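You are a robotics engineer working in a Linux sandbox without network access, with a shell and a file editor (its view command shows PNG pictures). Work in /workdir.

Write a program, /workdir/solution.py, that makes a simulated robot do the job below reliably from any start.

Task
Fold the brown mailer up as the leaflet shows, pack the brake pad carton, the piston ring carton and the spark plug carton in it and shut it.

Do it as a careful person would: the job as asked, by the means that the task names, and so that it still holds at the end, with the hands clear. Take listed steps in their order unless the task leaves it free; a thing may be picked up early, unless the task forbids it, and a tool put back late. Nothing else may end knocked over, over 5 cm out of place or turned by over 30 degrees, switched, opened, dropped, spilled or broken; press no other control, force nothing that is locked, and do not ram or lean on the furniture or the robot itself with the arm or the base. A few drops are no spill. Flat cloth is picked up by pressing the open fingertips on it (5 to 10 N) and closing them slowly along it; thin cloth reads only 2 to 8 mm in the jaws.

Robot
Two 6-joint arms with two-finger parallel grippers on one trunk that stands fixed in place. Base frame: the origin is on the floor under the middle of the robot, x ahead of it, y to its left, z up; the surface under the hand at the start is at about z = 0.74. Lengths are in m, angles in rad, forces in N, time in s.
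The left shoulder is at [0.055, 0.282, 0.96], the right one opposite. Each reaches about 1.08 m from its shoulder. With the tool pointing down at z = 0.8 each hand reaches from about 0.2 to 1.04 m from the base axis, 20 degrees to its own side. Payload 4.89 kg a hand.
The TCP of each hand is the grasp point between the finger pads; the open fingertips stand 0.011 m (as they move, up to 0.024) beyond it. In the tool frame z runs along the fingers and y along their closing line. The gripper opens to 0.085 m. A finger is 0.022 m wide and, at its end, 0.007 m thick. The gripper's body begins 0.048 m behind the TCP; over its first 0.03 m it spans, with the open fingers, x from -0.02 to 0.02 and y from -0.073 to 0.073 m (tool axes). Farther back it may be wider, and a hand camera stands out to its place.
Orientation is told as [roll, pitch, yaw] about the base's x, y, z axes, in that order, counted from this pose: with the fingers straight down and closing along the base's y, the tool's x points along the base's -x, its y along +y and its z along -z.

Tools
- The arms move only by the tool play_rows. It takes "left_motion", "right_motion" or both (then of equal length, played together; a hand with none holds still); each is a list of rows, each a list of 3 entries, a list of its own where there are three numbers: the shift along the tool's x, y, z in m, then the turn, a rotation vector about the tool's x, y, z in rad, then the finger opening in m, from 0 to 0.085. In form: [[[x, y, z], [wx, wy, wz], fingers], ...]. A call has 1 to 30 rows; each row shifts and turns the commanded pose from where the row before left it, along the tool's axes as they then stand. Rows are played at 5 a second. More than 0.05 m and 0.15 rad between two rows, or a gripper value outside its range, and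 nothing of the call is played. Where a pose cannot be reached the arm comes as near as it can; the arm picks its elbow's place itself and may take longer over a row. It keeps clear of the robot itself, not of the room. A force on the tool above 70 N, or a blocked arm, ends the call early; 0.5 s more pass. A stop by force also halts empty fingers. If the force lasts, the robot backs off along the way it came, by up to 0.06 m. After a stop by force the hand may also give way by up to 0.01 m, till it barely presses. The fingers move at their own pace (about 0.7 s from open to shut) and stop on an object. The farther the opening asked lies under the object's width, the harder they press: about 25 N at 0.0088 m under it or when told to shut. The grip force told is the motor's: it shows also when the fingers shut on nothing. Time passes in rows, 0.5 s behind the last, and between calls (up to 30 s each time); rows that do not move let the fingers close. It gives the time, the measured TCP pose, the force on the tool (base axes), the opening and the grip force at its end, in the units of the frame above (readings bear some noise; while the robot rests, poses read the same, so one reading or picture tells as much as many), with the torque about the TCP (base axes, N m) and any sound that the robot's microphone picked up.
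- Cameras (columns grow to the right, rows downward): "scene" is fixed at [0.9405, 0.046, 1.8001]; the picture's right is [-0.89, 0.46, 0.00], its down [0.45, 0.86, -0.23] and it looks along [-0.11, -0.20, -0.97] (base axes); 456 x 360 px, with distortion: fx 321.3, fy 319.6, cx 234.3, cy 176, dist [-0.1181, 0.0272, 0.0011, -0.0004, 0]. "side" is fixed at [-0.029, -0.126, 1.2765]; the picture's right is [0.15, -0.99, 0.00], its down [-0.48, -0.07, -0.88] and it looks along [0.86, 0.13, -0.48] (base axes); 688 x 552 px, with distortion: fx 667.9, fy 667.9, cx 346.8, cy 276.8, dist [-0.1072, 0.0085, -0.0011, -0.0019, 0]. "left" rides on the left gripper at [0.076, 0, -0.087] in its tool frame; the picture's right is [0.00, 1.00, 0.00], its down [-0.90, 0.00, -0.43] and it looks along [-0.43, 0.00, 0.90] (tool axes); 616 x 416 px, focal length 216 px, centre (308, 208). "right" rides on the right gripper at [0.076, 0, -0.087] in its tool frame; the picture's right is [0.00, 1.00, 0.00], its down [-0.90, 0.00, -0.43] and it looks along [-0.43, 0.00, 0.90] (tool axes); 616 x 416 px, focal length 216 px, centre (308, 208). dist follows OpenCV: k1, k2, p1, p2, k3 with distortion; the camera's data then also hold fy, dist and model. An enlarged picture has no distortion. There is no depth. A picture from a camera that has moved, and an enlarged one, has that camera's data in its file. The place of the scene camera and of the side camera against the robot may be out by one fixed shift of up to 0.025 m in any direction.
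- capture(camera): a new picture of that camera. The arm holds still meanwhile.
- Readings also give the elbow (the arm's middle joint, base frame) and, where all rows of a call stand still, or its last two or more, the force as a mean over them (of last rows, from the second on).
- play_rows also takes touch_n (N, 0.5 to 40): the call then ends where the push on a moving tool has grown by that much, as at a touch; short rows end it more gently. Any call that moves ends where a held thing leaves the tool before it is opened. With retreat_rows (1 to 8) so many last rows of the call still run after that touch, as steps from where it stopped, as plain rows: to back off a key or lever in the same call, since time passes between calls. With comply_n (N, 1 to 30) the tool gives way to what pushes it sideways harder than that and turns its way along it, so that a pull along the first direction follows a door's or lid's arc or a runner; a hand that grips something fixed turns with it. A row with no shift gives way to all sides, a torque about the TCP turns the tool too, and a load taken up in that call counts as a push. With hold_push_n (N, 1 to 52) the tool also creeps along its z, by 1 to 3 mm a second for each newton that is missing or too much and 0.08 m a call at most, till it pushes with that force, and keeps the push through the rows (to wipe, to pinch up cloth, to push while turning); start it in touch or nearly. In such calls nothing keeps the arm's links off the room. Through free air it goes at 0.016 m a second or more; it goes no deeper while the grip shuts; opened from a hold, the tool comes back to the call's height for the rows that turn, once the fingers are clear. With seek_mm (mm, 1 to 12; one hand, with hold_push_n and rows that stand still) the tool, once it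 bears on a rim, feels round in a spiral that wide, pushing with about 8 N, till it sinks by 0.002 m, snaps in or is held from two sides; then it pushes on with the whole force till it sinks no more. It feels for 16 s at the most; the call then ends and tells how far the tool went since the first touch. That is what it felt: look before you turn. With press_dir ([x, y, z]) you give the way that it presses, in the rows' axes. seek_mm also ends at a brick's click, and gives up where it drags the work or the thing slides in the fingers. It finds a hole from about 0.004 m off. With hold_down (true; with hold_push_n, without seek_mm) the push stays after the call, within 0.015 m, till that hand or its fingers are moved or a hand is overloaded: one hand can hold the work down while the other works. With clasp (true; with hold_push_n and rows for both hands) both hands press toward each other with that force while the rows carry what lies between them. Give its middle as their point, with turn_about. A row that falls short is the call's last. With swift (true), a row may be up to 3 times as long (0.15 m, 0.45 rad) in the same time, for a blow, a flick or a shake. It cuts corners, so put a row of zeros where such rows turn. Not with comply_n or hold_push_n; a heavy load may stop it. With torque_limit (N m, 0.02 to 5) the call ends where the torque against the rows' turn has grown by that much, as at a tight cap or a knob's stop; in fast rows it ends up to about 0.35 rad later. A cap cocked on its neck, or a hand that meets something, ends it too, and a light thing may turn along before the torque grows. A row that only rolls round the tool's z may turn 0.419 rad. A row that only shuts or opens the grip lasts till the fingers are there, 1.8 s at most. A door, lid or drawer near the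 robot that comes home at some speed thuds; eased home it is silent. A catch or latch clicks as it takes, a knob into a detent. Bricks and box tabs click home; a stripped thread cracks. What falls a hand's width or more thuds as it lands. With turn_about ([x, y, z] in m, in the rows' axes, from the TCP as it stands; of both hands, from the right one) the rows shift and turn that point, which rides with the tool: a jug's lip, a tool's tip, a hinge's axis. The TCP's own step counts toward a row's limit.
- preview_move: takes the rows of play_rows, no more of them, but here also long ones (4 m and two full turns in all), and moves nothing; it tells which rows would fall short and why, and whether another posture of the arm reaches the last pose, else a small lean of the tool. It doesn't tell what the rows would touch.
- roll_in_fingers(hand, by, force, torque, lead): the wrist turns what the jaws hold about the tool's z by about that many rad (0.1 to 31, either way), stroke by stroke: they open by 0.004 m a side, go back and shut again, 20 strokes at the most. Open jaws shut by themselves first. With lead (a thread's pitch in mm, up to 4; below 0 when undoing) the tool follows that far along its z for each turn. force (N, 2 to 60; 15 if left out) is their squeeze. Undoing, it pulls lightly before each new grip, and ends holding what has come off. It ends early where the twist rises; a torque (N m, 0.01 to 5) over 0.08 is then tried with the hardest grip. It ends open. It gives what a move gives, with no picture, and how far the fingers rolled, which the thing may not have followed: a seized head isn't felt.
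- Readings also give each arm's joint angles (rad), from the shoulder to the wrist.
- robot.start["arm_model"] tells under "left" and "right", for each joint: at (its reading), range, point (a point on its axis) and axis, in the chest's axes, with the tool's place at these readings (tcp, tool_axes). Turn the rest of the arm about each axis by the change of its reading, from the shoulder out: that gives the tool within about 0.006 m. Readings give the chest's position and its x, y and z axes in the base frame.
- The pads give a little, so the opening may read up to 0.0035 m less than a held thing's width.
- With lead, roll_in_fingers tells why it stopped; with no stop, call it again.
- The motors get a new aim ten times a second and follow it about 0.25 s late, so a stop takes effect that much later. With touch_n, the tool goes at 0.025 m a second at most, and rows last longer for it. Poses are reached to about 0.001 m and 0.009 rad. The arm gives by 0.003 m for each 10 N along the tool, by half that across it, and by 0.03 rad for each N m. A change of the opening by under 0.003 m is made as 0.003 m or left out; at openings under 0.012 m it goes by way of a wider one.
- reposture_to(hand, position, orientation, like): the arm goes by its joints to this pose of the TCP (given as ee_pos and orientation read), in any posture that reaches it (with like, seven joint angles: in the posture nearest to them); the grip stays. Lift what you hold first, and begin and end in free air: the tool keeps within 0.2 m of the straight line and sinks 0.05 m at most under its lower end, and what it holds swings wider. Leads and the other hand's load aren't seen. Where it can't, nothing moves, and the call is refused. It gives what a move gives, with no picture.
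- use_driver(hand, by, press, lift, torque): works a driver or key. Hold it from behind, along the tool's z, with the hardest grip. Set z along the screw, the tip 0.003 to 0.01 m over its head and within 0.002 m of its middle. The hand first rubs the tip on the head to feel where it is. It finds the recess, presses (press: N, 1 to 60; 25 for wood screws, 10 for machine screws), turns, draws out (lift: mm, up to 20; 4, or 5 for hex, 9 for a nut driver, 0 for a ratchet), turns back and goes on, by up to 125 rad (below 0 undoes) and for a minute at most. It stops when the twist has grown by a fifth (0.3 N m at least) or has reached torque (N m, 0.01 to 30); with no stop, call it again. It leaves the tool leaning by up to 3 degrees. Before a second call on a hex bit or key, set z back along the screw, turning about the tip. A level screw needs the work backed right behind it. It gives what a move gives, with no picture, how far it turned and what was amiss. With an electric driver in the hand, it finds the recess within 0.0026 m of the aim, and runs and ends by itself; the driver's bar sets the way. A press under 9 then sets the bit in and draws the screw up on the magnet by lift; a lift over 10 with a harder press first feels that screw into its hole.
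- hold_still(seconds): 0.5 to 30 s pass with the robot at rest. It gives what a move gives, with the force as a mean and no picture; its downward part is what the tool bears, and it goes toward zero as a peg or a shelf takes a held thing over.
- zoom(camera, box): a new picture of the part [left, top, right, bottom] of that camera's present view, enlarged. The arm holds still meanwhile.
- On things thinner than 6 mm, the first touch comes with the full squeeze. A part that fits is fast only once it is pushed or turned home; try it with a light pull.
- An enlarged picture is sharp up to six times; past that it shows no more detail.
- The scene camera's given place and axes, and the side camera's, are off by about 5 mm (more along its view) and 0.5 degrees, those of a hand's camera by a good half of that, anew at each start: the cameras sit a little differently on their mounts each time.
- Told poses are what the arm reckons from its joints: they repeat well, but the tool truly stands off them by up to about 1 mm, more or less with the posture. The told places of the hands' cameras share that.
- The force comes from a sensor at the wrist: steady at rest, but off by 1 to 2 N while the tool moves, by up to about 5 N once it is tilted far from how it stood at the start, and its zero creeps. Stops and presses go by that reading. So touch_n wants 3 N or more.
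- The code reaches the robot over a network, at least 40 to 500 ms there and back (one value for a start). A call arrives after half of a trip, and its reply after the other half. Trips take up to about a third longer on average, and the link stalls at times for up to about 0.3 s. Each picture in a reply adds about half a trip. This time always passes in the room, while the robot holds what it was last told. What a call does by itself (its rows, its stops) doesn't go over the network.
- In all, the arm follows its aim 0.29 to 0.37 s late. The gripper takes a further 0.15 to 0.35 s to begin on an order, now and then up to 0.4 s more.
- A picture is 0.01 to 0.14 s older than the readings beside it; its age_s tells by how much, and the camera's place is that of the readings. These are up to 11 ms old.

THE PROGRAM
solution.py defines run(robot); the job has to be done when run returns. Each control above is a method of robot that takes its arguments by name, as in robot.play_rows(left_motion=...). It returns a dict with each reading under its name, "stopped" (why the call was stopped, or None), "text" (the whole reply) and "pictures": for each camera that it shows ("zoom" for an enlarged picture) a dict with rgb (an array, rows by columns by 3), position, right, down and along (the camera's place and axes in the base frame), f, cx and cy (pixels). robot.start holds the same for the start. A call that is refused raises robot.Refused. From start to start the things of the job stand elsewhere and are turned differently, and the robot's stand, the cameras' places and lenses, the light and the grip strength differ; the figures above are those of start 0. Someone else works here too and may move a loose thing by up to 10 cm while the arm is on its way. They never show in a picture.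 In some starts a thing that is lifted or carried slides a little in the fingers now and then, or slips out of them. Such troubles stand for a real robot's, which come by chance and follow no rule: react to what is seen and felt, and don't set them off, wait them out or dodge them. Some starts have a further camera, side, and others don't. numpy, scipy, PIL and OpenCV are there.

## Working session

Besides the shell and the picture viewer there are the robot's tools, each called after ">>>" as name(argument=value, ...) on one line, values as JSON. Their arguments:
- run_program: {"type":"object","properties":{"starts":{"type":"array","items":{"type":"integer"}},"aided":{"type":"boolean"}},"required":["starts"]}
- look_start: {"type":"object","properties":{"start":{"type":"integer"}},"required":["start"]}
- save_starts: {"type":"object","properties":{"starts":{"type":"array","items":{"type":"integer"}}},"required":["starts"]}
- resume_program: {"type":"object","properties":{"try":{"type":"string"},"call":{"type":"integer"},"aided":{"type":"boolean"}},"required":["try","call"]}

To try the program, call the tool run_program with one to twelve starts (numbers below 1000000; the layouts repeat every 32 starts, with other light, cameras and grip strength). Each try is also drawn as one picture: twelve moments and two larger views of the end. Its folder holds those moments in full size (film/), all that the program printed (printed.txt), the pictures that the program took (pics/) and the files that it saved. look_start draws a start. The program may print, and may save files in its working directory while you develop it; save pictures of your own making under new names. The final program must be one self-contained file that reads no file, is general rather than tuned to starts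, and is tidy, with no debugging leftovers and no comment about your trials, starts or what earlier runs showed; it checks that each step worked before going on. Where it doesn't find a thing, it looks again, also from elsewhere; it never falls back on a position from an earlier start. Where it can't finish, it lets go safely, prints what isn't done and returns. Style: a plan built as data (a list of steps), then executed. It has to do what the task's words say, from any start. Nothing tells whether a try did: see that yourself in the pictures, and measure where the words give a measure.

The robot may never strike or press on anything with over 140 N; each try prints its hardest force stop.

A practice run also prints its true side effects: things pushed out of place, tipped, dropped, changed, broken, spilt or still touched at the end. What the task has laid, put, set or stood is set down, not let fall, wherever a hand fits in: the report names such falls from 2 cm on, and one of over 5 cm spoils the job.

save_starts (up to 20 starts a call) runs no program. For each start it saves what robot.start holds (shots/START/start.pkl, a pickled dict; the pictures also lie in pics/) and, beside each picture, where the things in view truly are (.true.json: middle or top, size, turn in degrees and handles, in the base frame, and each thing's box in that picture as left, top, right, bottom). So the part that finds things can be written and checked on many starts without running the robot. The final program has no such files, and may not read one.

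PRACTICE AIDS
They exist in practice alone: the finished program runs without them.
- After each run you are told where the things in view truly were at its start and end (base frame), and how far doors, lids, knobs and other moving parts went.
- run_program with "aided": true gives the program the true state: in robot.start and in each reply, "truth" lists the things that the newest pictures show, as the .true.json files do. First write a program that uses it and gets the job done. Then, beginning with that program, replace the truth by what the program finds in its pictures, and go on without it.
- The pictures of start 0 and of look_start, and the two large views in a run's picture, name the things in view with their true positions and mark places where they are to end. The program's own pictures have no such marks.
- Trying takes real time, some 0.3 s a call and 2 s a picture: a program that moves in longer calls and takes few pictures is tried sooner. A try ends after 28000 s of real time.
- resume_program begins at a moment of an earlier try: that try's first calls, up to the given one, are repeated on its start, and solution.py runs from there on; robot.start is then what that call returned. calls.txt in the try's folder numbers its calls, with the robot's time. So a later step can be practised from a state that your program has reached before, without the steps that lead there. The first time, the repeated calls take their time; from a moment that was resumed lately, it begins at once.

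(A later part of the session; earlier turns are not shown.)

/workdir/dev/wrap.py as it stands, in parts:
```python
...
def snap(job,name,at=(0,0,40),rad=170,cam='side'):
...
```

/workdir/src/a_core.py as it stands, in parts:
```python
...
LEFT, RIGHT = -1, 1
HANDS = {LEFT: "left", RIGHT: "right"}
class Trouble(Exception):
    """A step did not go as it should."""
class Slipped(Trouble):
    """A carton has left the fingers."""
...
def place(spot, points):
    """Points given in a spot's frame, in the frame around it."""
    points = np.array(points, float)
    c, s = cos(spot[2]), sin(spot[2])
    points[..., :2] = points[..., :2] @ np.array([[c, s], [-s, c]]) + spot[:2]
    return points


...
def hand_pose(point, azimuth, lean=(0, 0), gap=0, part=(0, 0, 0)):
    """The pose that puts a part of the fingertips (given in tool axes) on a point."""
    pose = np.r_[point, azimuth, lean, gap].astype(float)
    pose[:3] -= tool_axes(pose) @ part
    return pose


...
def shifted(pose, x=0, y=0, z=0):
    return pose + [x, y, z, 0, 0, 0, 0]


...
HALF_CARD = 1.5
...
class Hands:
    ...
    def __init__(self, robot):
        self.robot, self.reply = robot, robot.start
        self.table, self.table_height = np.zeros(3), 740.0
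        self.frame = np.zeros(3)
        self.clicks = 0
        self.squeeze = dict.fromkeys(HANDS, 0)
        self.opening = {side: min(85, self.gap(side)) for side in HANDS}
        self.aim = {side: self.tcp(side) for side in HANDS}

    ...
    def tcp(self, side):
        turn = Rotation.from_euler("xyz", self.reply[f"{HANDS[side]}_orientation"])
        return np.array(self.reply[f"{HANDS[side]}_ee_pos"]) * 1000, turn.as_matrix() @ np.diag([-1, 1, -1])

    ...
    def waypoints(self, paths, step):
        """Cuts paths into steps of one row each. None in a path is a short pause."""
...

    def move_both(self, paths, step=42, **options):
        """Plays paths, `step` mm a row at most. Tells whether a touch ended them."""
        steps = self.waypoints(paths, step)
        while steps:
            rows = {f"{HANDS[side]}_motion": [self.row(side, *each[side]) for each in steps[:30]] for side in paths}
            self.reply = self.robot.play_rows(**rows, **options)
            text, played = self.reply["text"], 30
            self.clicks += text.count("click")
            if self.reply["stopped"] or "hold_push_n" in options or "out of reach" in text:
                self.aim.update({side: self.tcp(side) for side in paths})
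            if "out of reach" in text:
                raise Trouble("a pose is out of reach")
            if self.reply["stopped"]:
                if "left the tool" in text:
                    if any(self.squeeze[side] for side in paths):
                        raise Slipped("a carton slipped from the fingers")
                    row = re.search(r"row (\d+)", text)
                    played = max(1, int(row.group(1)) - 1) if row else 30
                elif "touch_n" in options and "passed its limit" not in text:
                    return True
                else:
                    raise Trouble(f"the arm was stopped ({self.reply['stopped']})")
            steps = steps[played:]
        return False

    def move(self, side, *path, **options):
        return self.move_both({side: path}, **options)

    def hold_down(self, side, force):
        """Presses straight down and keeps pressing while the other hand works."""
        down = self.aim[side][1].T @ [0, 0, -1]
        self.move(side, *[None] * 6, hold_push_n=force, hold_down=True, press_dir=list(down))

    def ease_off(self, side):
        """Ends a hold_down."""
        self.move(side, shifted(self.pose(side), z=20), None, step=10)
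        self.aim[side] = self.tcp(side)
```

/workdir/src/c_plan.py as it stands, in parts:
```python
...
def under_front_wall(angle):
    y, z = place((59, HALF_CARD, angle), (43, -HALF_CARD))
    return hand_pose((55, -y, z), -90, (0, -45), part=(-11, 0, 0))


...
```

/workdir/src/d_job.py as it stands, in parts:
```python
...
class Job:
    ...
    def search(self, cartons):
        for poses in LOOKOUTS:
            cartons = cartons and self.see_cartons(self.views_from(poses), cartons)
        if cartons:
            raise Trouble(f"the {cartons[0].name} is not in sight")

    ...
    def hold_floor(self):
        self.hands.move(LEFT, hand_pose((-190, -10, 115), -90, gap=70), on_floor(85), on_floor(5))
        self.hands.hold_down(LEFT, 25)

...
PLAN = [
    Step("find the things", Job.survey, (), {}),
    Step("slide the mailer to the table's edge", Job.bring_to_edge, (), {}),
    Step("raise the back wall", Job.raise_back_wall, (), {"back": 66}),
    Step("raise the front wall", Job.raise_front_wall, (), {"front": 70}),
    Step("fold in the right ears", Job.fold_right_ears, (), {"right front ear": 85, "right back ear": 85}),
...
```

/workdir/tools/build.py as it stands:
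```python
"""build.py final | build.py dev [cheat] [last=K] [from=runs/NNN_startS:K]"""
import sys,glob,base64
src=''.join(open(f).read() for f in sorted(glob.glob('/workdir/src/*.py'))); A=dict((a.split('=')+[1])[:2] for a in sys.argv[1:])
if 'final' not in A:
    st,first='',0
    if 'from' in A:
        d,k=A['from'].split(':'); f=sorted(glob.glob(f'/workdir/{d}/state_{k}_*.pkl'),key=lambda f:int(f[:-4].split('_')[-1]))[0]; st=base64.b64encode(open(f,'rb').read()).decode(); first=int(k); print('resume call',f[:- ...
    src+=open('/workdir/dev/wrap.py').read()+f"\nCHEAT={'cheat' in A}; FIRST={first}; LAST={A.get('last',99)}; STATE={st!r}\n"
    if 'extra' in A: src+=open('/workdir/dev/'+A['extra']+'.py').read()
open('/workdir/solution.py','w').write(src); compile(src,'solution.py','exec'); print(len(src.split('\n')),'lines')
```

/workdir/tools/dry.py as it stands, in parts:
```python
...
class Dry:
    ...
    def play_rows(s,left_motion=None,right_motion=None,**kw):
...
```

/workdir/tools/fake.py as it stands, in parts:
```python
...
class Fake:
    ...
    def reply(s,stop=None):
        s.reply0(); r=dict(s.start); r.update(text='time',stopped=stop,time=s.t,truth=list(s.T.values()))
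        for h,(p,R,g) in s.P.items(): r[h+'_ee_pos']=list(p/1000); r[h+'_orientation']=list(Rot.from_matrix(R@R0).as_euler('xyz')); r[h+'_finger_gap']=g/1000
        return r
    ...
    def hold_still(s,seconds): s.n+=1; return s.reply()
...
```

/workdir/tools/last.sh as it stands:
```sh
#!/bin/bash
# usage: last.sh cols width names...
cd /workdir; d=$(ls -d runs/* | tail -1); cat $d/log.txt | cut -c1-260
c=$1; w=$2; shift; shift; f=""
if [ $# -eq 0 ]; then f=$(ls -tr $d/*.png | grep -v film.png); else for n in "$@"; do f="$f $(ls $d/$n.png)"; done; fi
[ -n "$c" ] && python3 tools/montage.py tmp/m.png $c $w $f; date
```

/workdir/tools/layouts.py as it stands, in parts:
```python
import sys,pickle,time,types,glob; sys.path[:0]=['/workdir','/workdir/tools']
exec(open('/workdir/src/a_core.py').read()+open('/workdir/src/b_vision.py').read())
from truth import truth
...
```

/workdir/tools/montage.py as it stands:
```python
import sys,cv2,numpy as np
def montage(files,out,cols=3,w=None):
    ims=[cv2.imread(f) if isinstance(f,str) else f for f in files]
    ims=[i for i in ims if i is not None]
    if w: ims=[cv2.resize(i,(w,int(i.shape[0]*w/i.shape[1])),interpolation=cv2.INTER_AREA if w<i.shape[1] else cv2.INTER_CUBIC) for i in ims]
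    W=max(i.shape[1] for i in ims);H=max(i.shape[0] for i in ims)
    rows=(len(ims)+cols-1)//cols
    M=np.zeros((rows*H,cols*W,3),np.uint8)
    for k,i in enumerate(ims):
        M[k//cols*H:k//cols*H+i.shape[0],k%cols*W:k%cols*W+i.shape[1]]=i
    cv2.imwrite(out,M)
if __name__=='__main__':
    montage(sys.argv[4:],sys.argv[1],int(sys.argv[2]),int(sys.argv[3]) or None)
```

```bash
cd /workdir && tools/last.sh 2 500
```

```text
#49 hold_floor L -41,5,5.0 F-0,-0,1 g70.0 | B=67 LW=10
#50 hold_down L -41,5,2.6 F-3,-1,26 g73.1/10N ERR1,-0,-3 | 
#51 x1 R 54,-109,-15.5 F2,-9,1 g0.0 | F=2
#52 x1 R 54,-99,22.9 F1,-5,-3 g0.0 | F=43
#53 x1 R 55,-36,26.5 F4,-6,5 g0.0 ERR-0,-1,4 | F=133
#54 ease_off L -42,4,9.2 F-1,-0,0 g69.7 ERR-1,-0,-12 | F=87 @-1,27,9 >> LEFT-TOOL row 3 (left h
#55 ease_off L -41,4,21.6 F-1,-0,0 g69.7 | F=74 @-1,33,11
#56 x1 L -215,60,129.4 F-1,-1,1 g0.0 | B=65
#57 x1 R 55,-34,27.0 F2,-3,0 g0.0 ERR0,-1,4 | F=72 @-1,37,12
#58 x1 R 54,-31,24.2 F2,-2,1 g0.0 ERR-1,-1,4 | @-2,39,12
#59 x1 R 55,-29,19.1 F1,-2,1 g0.0 ERR-1,-1,3 | @-2,42,13
#60 x1 R 55,-27,14.7 F1,-1,0 g0.0 ERR-0,-1,3 | @-3,45,14
#61 x1 R 55,-26,11.9 F0,-2,4 g0.0 ERR0,-1,5 | @-2,47,14
#62 x1 R 56,-26,11.4 F1,-6,16 g0.0 ERR1,-2,10 | 
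  pic a 
#65 x1 R 54,-121,82.7 F2,-4,1 g0.0 ERR-1,-1,3 | F=69
  pic b 
#67 x1 | 
#68 stand_by L -215,60,129.8 F-0,-0,1 g0.0 R 214,59,134.4 F-0,-0,0 g0.0 ERR-1,-1,4 | 
  see#70 err 0.1,-1.0,0.2 -> 0
== 3 raise the front wall #48-70 t149 F=69 B=63 LW=10 @-0,1,-0
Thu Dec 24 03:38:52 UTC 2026
```

```bash
cd /workdir && python3 - <<'E'
p='src/a_core.py'; s=open(p).read()
a=s.index('    def move_both'); b=s.index('    def move(self')
s=s[:a]+'''    def move_both(self, paths, step=42, **options):
        """Plays paths, `step` mm a row at most. Tells whether a touch ended them."""
        steps = self.waypoints(paths, step)
        idle = self.waypoints({side: [None] for side in HANDS if side != self.holding_down}, step)[0]
        while steps:
            rows = {f"{HANDS[side]}_motion": [self.row(side, *each[side]) for each in steps[:30]] for side in steps[0]}
            self.reply = self.robot.play_rows(**rows, **options)
            text = self.reply["text"]
            self.clicks += text.count("click")
            if self.reply["stopped"] or "out of reach" in text:
                self.aim = {side: self.tcp(side) for side in HANDS}
            if "out of reach" in text:
                raise Trouble("a pose is out of reach")
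            if not self.reply["stopped"]:
                steps = steps[30:]
            elif "left the tool" in text:
                if any(self.squeeze.values()):
                    raise Slipped("a carton slipped from the fingers")
                # Card that slides between the fingers ends a call too. Both hands then take up their aims again.
                row = re.search(r"row (\\d+)", text)
                steps = [{**idle, **each} for each in steps[max(1, int(row.group(1)) - 1) if row else 30:]]
            elif "touch_n" in options and "passed its limit" not in text:
                return True
            else:
                raise Trouble(f"the arm was stopped ({self.reply['stopped']})")
        return False

'''+s[b:]
s=s.replace('''        self.clicks = 0
''','''        self.clicks, self.holding_down = 0, None
''')
s=s.replace('''press_dir=list(down))
''','''press_dir=list(down))
        self.aim[side], self.holding_down = self.tcp(side), side
''')
s=s.replace('''        self.aim[side] = self.tcp(side)
''','''        self.aim[side], self.holding_down = self.tcp(side), None
''')
open(p,'w').write(s)
E
cat > dev/x1.py <<'E'
def on_floor(z): return hand_pose((-45, 15, z), -90, gap=70)
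def x1(self):
    hands, below = self.hands, shifted(under_front_wall(0), y=2, z=-8)
    self.hold_floor()
    def P(a,lean=45,lx=0):
        y, z = place((59, HALF_CARD, a), (45, -HALF_CARD))
        return hand_pose((68, -y, z), -90, (lx, -lean), part=(-11, 0, 0))
    below=shifted(P(0),y=3,z=-8)
    hands.move(RIGHT, shifted(below, 60, -35, 60), shifted(below, y=-30), None, below)
    hands.move(RIGHT, *map(P, (0, 15, 30, 45)), None, step=8)
    hands.move(RIGHT, *map(P, (60, 75, 90, 105, 120)),P(130,40,5),P(140,33,10), None, None, step=12)
    for a,l in((147,27),(154,20),(160,14),(167,10),(174,8),(181,8)):
        hands.move(RIGHT,P(a,l,14),None,step=10)
        if self.robot.T['front wall']['now']>153: break
    snap(self,'a')
    hands.move(RIGHT,P(150,20,14),P(135,33,10),*map(P,(120,100,80,60)),shifted(P(60), 0, -30, 50),step=20)
    snap(self,'b')
    hands.ease_off(LEFT)
    self.robot.hold_still(seconds=10)
PLAN[3]=PLAN[3]._replace(action=x1)
E
python3 tools/build.py dev cheat from=runs/044_start4:3 last=3 extra=x1
```

```text
resume call 48
1419 lines
```

>>> resume_program(try="044_start4", call=48, aided=true)

```text
start 4: the program ran to its end; ended at 145 s after 19 calls; force stops 0; side effects: none; picture: runs/046_start4/film.png
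truly, at the start (base frame, m): brown mailer middle [0.633, -0.188, 0.741], turned -47.0 degrees; brake pad carton middle [0.471, 0.099, 0.751], turned 166.0 degrees; brown mailer inside top [0.636, -0.185, 0.743], turned -47.0 degrees; piston ring carton middle [0.753, 0.129, 0.749], turned 156.0 degrees; spark plug carton middle [0.861, -0.26, 0.752], turned -55.0 degrees; brown mailer left back ear middle [0.611, -0.043, 0.741], turned to 0.0 degrees (shut 90.0, open 0.0); brown mailer left inner wall middle [0.507, -0.054, 0.741], turned to 0.0 degrees (shut 90.0, open 0.0); brown mailer left lid wing middle [0.684, 0.007, 0.741], turned to 0.0 degrees (shut 90.0, open 0.0); brown mailer front wall middle [0.571, -0.247, 0.741], turned to 0.0 degrees (shut 90.0, open 0.0); brown mailer left wall top middle [0.527, -0.076, 0.741], turned to 0.0 degrees (shut 90.0, open 0.0); brown mailer left outer wall middle [0.547, -0.097, 0.741], turned to -0.0 degrees (shut 90.0, open 0.0); brown mailer right front ear middle [0.655, -0.334, 0.741], turned to -0.0 degrees (shut 90.0, open 0.0); brown mailer left front ear middle [0.489, -0.158, 0.741], turned to -0.0 degrees (shut 90.0, open 0.0); brown mailer right outer wall middle [0.719, -0.279, 0.741], turned to -0.0 degrees (shut 90.0, open 0.0); brown mailer right wall top middle [0.74, -0.301, 0.741], turned to 0.0 degrees (shut 90.0, open 0.0); brown mailer lid middle [0.756, -0.072, 0.741], turned to -0.0 degrees (shut 90.0, open 0.0)
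truly, at the end (base frame, m): brown mailer middle [0.603, -0.217, 0.741], turned -45.0 degrees; brake pad carton middle [0.471, 0.099, 0.751], turned 166.0 degrees; brown mailer inside top [0.606, -0.215, 0.743], turned -45.0 degrees; piston ring carton middle [0.753, 0.129, 0.749], turned 156.0 degrees; spark plug carton middle [0.892, -0.32, 0.752], turned -135.0 degrees; brown mailer left lid wing middle [0.6, -0.072, 0.846], turned to 9.8 degrees (shut 90.0, open 0.0); brown mailer right lid wing middle [0.751, -0.221, 0.845], turned to 0.0 degrees (shut 90.0, open 0.0); brown mailer left back ear middle [0.568, -0.083, 0.764], turned to -0.8 degrees (shut 90.0, open 0.0); brown mailer right back ear middle [0.737, -0.255, 0.764], turned to -0.8 degrees (shut 90.0, open 0.0); brown mailer right inner wall middle [0.732, -0.348, 0.742], turned to -0.0 degrees (shut 90.0, open 0.0); brown mailer left inner wall middle [0.474, -0.086, 0.742], turned to -0.0 degrees (shut 90.0, open 0.0); brown mailer right wall top middle [0.712, -0.328, 0.742], turned to 0.0 degrees (shut 90.0, open 0.0); brown mailer left wall top middle [0.494, -0.107, 0.742], turned to 0.0 degrees (shut 90.0, open 0.0); brown mailer right outer wall middle [0.691, -0.306, 0.742], turned to 0.0 degrees (shut 90.0, open 0.0); brown mailer left outer wall middle [0.515, -0.128, 0.742], turned to 0.1 degrees (shut 90.0, open 0.0); brown mailer right front ear middle [0.633, -0.352, 0.767], turned to -33.2 degrees (shut 90.0, open 0.0)
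truly, parts that move: brown mailer left back ear turns from 90 (shut) to 0 (open) degrees: 0 at the start, -0.9 to 0 on the way, -0.8 at the end; brown mailer left inner wall turns from 90 (shut) to 0 (open) degrees: 0 at the start, 0 to 0 on the way, -0 at the end; brown mailer left lid wing turns from 90 (shut) to 0 (open) degrees: 0 at the start, 0 to 9.9 on the way, 9.8 at the end; brown mailer front wall turns from 90 (shut) to 0 (open) degrees: 0 at the start, 0 to 157.9 on the way, 90.5 at the end; brown mailer left wall top turns from 90 (shut) to 0 (open) degrees: 0 at the start, 0 to 0 on the way, 0 at the end; brown mailer left outer wall turns from 90 (shut) to 0 (open) degrees: -0 at the start, -0 to 0.1 on the way, 0.1 at the end; brown mailer right front ear turns from 90 (shut) to 0 (open) degrees: -0 at the start, -65.2 to 1.3 on the way, -33.2 at the end; brown mailer left front ear turns from 90 (shut) to 0 (open) degrees: -0 at the start, -68.5 to 0.1 on the way, -34.7 at the end
```

```bash
cd /workdir && tools/last.sh 2 500
```

```text
#49 hold_floor L -45,15,4.7 F-0,-0,1 g70.0 | B=67 LW=10
#50 hold_down L -43,15,2.3 F-3,1,25 g73.1/11N ERR2,0,-4 | 
#51 x1 R 67,-109,-15.5 F2,-8,1 g0.0 | F=2
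#52 x1 R 67,-100,25.4 F1,-5,-3 g0.0 | F=44
#53 x1 R 67,-36,27.8 F2,-8,3 g0.0 ERR-1,-1,2 | F=135
#54 x1 R 67,-33,25.7 F-1,-10,9 g0.0 ERR-1,-1,3 | F=140 LFE=-11 RFE=-11
#55 x1 R 67,-31,24.0 F-1,-10,11 g0.0 ERR-1,-2,5 | F=145 LFE=-22 RFE=-22
#56 x1 R 67,-29,22.3 F-1,-10,13 g0.0 ERR-1,-1,7 | F=150 LFE=-38 RFE=-38
#57 x1 R 67,-26,17.3 F-3,-6,13 g0.0 ERR-1,-0,6 | F=158 LFE=-68 RFE=-65
  pic a 
#60 x1 R 67,-121,82.5 F2,-4,2 g0.0 | F=90 LFE=-35 RFE=-33
  pic b 
#62 ease_off L -45,15,11.9 F0,-0,0 g80.1 ERR-2,-0,-13 |  >> LEFT-TOOL row 3 (left h
#63 ease_off L -43,15,21.6 F-1,-1,0 g70.3 R 68,-120,81.9 F2,-4,1 g0.0 | 
#64 x1 | 
#65 stand_by L -216,60,129.6 F-0,-0,2 g0.0 R 215,60,129.8 F1,-1,0 g0.0 | 
  see#67 err 1.5,-0.5,-0.5 -> 0 F=67(90)
== 3 raise the front wall #48-67 t144 F=90 B=66 LFE=-35 RFE=-33 LW=10 @-2,1,0
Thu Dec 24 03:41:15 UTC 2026
```

```bash
cd /workdir && ls && wc -l src/*.py
```

```text
dev
pics
runs
shots
solution.py
src
start0
tmp
tools
  320 src/a_core.py
  255 src/b_vision.py
  293 src/c_plan.py
  429 src/d_job.py
 1297 total
```

```bash
cd /workdir && cat src/a_core.py
```

```text
"""Folds a flat card mailer into a box, packs three cartons in it and shuts it.

Lengths are in mm and angles in degrees.

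A *spot* is a place and turn in the plane: (x, y, yaw).
The table frame has x along the table's front edge, y across the table and z = 0 on its top.
The mailer frame has its origin under the middle of the mailer's floor and y toward the lid.
A hand *pose* is (x, y, z, azimuth, lean x, lean y, gap): the point between the fingertips,
the side that the hand's camera is on, the hand's lean from upright and the finger opening.
"""
from collections import namedtuple
from functools import cache, partial
from itertools import product
import re

import cv2
import numpy as np
from scipy.ndimage import uniform_filter1d
from scipy.optimize import least_squares
from scipy.spatial.distance import cdist
from scipy.spatial.transform import Rotation

LEFT, RIGHT = -1, 1
HANDS = {LEFT: "left", RIGHT: "right"}


class Trouble(Exception):
    """A step did not go as it should."""


class Slipped(Trouble):
    """A carton has left the fingers."""


# --------------------------------------------------------------------------- geometry

def sin(angle):
    return np.sin(np.radians(angle))


def cos(angle):
    return np.cos(np.radians(angle))


def wrap(angle):
    return (angle + 180) % 360 - 180


def heading(vector):
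    return np.degrees(np.arctan2(vector[1], vector[0]))


def rotation(vector):
    return Rotation.from_rotvec(np.radians(vector)).as_matrix()


def place(spot, points):
    """Points given in a spot's frame, in the frame around it."""
    points = np.array(points, float)
    c, s = cos(spot[2]), sin(spot[2])
    points[..., :2] = points[..., :2] @ np.array([[c, s], [-s, c]]) + spot[:2]
    return points


def compose(outer, inner):
    return np.r_[place(outer, inner[:2]), wrap(outer[2] + inner[2])]


def inverse(spot):
    return compose((0, 0, -spot[2]), (-spot[0], -spot[1], 0))


def blend(rows, key):
    """Interpolates a table's other columns at a value of its first one."""
    keys, *columns = np.array(rows, float).T
    return [np.interp(key, keys, column) for column in columns]


def tool_axes(pose):
    return rotation([-pose[5], pose[4], 0]) @ rotation([0, 0, pose[3]]) @ np.diag([1, -1, -1])


def attitude(axes):
    """The azimuth and lean of a hand with these tool axes."""
    back = -axes[:, 2]
    level = max(np.hypot(*back[:2]), 1e-9)
    lean = back[:2] / level * heading([back[2], level])
    return np.r_[heading(rotation([lean[1], -lean[0], 0]) @ axes[:, 0]), lean]


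def hand_pose(point, azimuth, lean=(0, 0), gap=0, part=(0, 0, 0)):
    """The pose that puts a part of the fingertips (given in tool axes) on a point."""
    pose = np.r_[point, azimuth, lean, gap].astype(float)
    pose[:3] -= tool_axes(pose) @ part
    return pose


def pushing(point, direction, azimuth, lean):
    """The pose whose shut fingertips just reach a point when they move in a direction."""
    pose = hand_pose(point, azimuth, lean)
    extent = np.abs(direction @ tool_axes(pose)) @ [11, 6.5, 0]
    return shifted(pose, *(-extent * direction))


def shifted(pose, x=0, y=0, z=0):
    return pose + [x, y, z, 0, 0, 0, 0]


def at_height(pose, z):
    return shifted(pose, z=z - pose[2])


def with_gap(pose, gap):
    return np.r_[pose[:6], gap]


def turned(pose, vector, centre):
    turn = rotation(vector)
    return np.r_[centre + turn @ (pose[:3] - centre), attitude(turn @ tool_axes(pose)), pose[6]]


def place_pose(spot, pose):
    return np.r_[place(spot, pose[:3]), pose[3] + spot[2], place((0, 0, spot[2]), pose[4:6]), pose[6]]


# --------------------------------------------------------------------------- the things

Panel = namedtuple("Panel", "parent hinge axis outline")
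Carton = namedtuple("Carton", "name colour length width height")

BRAKE = Carton("brake pad carton", "red", 84, 52, 22)
PISTON = Carton("piston ring carton", "blue", 56, 56, 18)
SPARK = Carton("spark plug carton", "yellow", 88, 24, 24)
CARTONS = (PISTON, BRAKE, SPARK)
HALF_CARD = 1.5
TABLE = np.array([1100, 550])


def cut_panels():
    """The mailer's panels as they lie in the flat blank, parents first."""
    def whole(half):
        return half + [(-x, y) for x, y in half[::-1]]

    panels = {
        "floor": Panel(None, (0, 0), (1, 0), whole([(98.3, -59), (98.3, 59)])),
        "front": Panel("floor", (0, -59), (-1, 0), whole([(95, -59), (95, -113)])),
        "back": Panel("floor", (0, 59), (1, 0), whole([(95, 59), (95, 112)])),
        "lid": Panel("back", (0, 112), (1, 0), whole([(87, 112), (87, 226.4)])),
        "tuck": Panel("lid", (0, 226.4), (1, 0),
                      whole([(81.5, 226.4), (81.5, 255), (75.6, 269.1), (61.5, 275)])),
    }
    ear = np.array([(95, 62.5), (146, 63), (150, 67), (150, 95), (124, 109.5), (95, 111.5)])
    wing = [(87, 114), (100, 118), (112, 130), (122, 146), (131, 163), (131, 205.5), (87, 221)]
    for side, name in HANDS.items():
        for part, parent, outline in (
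            ("front ear", "front", ear * (1, -1)),
            ("back ear", "back", ear),
            ("wall", "floor", [(98.3, -61), (151.3, -61), (151.3, 61), (98.3, 61)]),
            ("rim", f"{name} wall", [(151.3, -57), (158.1, -57), (158.1, 57), (151.3, 57)]),
            ("lining", f"{name} rim", [(158.1, -57), (210, -54), (210, 54), (158.1, 57)]),
            ("wing", "lid", wing),
        ):
            outline = np.array(outline) * (side, 1)
            panels[f"{name} {part}"] = Panel(parent, outline[0], (0, -side), outline)
    return panels


PANELS = cut_panels()
BLANK = np.array([point for point in product(range(-210, 211, 14), range(-112, 276, 12))
                  if any(cv2.pointPolygonTest(np.float32(panel.outline), point, False) >= 0
                         for panel in PANELS.values())])


def slab(outline, half):
    """The two faces of a flat piece, as an array of face, corner and coordinate."""
    return np.array([np.c_[outline, np.full(len(outline), z)] for z in (-half, half)])


def mailer_shape(folds):
    """The mailer's slabs with its creases bent by the given angles."""
    frames = {None: (np.eye(3), np.array([0, 0, HALF_CARD]))}
    slabs = []
    for name, panel in PANELS.items():
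        axes, origin = frames[panel.parent]
        if folds.get(name):
            bend, hinge = rotation(folds[name] * np.r_[panel.axis, 0]), np.r_[panel.hinge, 0]
            axes, origin = axes @ bend, origin + axes @ (hinge - bend @ hinge)
        frames[name] = axes, origin
        slabs.append(slab(panel.outline, HALF_CARD) @ axes.T + origin)
    return slabs


def carton_shape(carton):
    outline = np.array([(1, 1), (-1, 1), (-1, -1), (1, -1)]) * (carton.length, carton.width) / 2
    return [slab(outline, carton.height / 2) + (0, 0, carton.height / 2)]


# --------------------------------------------------------------------------- the hands

ARM_BASE = {side: np.array([60, -420 * side, 960]) for side in HANDS}


def tip_offset(gap):
    """How far the fingertips stand beyond the TCP."""
    return np.interp(gap, [0, 20, 30, 40, 50, 60, 70, 80, 85], [24.3, 23.7, 22.9, 21.7, 20.1, 18.1, 15.7, 12.7, 11])


class Hands:
    """Moves the hands through poses that are given in the frame of a spot on the table."""

    def __init__(self, robot):
        self.robot, self.reply = robot, robot.start
        self.table, self.table_height = np.zeros(3), 740.0
        self.frame = np.zeros(3)
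        self.clicks, self.holding_down = 0, None
        self.squeeze = dict.fromkeys(HANDS, 0)
        self.opening = {side: min(85, self.gap(side)) for side in HANDS}
        self.aim = {side: self.tcp(side) for side in HANDS}

    def gap(self, side):
        return self.reply[f"{HANDS[side]}_finger_gap"] * 1000

    def force(self, side):
        return np.array(self.reply[f"{HANDS[side]}_contact_force"])

    def tcp(self, side):
        turn = Rotation.from_euler("xyz", self.reply[f"{HANDS[side]}_orientation"])
        return np.array(self.reply[f"{HANDS[side]}_ee_pos"]) * 1000, turn.as_matrix() @ np.diag([-1, 1, -1])

    def to_base(self, pose, frame=(0, 0, 0)):
        return shifted(place_pose(compose(self.table, frame), pose), z=self.table_height)

    def base_pose(self, side, measured=False):
        point, axes = self.tcp(side) if measured else self.aim[side]
        gap = self.gap(side) if measured else self.opening[side]
        return np.r_[point + axes[:, 2] * tip_offset(gap), attitude(axes), gap]

    def pose(self, side, measured=False):
        pose = shifted(self.base_pose(side, measured), z=-self.table_height)
        return place_pose(inverse(compose(self.table, self.frame)), pose)

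    @staticmethod
    def unwound(side, pose):
        """A base-frame pose with its azimuth counted the way that the last joint can turn."""
        middle = heading(pose[:3] - 266 * tool_axes(pose)[:, 2] - ARM_BASE[side]) + 180
        return np.r_[pose[:3], middle + wrap(pose[3] - middle), pose[4:]]

    def waypoints(self, paths, step):
        """Cuts paths into steps of one row each. None in a path is a short pause."""
        here = {side: self.unwound(side, self.base_pose(side)) for side in paths}
        steps = []
        for leg in range(max(map(len, paths.values()))):
            there, count = dict(here), 1
            for side, path in paths.items():
                if leg < len(path) and path[leg] is not None:
                    there[side] = self.unwound(side, self.to_base(path[leg], self.frame))
                change = there[side] - here[side]
                turn = max(Rotation.from_matrix(tool_axes(pose).T @ tool_axes(pose + change / 1000)).magnitude()
                           for pose in np.linspace(here[side], there[side], 3)) * 1000
                way = np.linalg.norm(change[:3])
                tcp_way = way + 25 * turn + abs(tip_offset(there[side][6]) - tip_offset(here[side][6]))
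                count = max(count, int(np.ceil(max(way / step, turn / 0.145, tcp_way / 49.5) - 1e-6)))
            steps += [{side: (here[side] + (there[side] - here[side]) * k / count, there[side][6]) for side in paths}
                      for k in range(1, count + 1)]
            here = there
        return steps

    def row(self, side, pose, gap):
        """The row that takes a hand's aim to a base-frame pose."""
        point, axes = self.aim[side]
        shift = axes.T @ (pose[:3] - tool_axes(pose)[:, 2] * tip_offset(pose[6]) - point)
        turn = Rotation.from_matrix(axes.T @ tool_axes(pose)).as_rotvec()
        shift /= max(1, np.linalg.norm(shift) / 49.9)
        turn /= max(1, np.linalg.norm(turn) / 0.1499)
        self.aim[side] = point + axes @ shift, axes @ rotation(np.degrees(turn))
        self.opening[side] = gap
        return [list(shift / 1000), list(turn), max(0.0, gap - self.squeeze[side]) / 1000]

    def move_both(self, paths, step=42, **options):
        """Plays paths, `step` mm a row at most. Tells whether a touch ended them."""
        steps = self.waypoints(paths, step)
        idle = self.waypoints({side: [None] for side in HANDS if side != self.holding_down}, step)[0]
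        while steps:
            rows = {f"{HANDS[side]}_motion": [self.row(side, *each[side]) for each in steps[:30]] for side in steps[0]}
            self.reply = self.robot.play_rows(**rows, **options)
            text = self.reply["text"]
            self.clicks += text.count("click")
            if self.reply["stopped"] or "out of reach" in text:
                self.aim = {side: self.tcp(side) for side in HANDS}
            if "out of reach" in text:
                raise Trouble("a pose is out of reach")
            if not self.reply["stopped"]:
                steps = steps[30:]
            elif "left the tool" in text:
                if any(self.squeeze.values()):
                    raise Slipped("a carton slipped from the fingers")
                # Card that slides between the fingers ends a call too. Both hands then take up their aims again.
                row = re.search(r"row (\d+)", text)
                steps = [{**idle, **each} for each in steps[max(1, int(row.group(1)) - 1) if row else 30:]]
            elif "touch_n" in options and "passed its limit" not in text:
                return True
            else:
                raise Trouble(f"the arm was stopped ({self.reply['stopped']})")
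        return False

    def move(self, side, *path, **options):
        return self.move_both({side: path}, **options)

    def hold_down(self, side, force):
        """Presses straight down and keeps pressing while the other hand works."""
        down = self.aim[side][1].T @ [0, 0, -1]
        self.move(side, *[None] * 6, hold_push_n=force, hold_down=True, press_dir=list(down))
        self.aim[side], self.holding_down = self.tcp(side), side

    def ease_off(self, side):
        """Ends a hold_down."""
        self.move(side, shifted(self.pose(side), z=20), None, step=10)
        self.aim[side], self.holding_down = self.tcp(side), None
```

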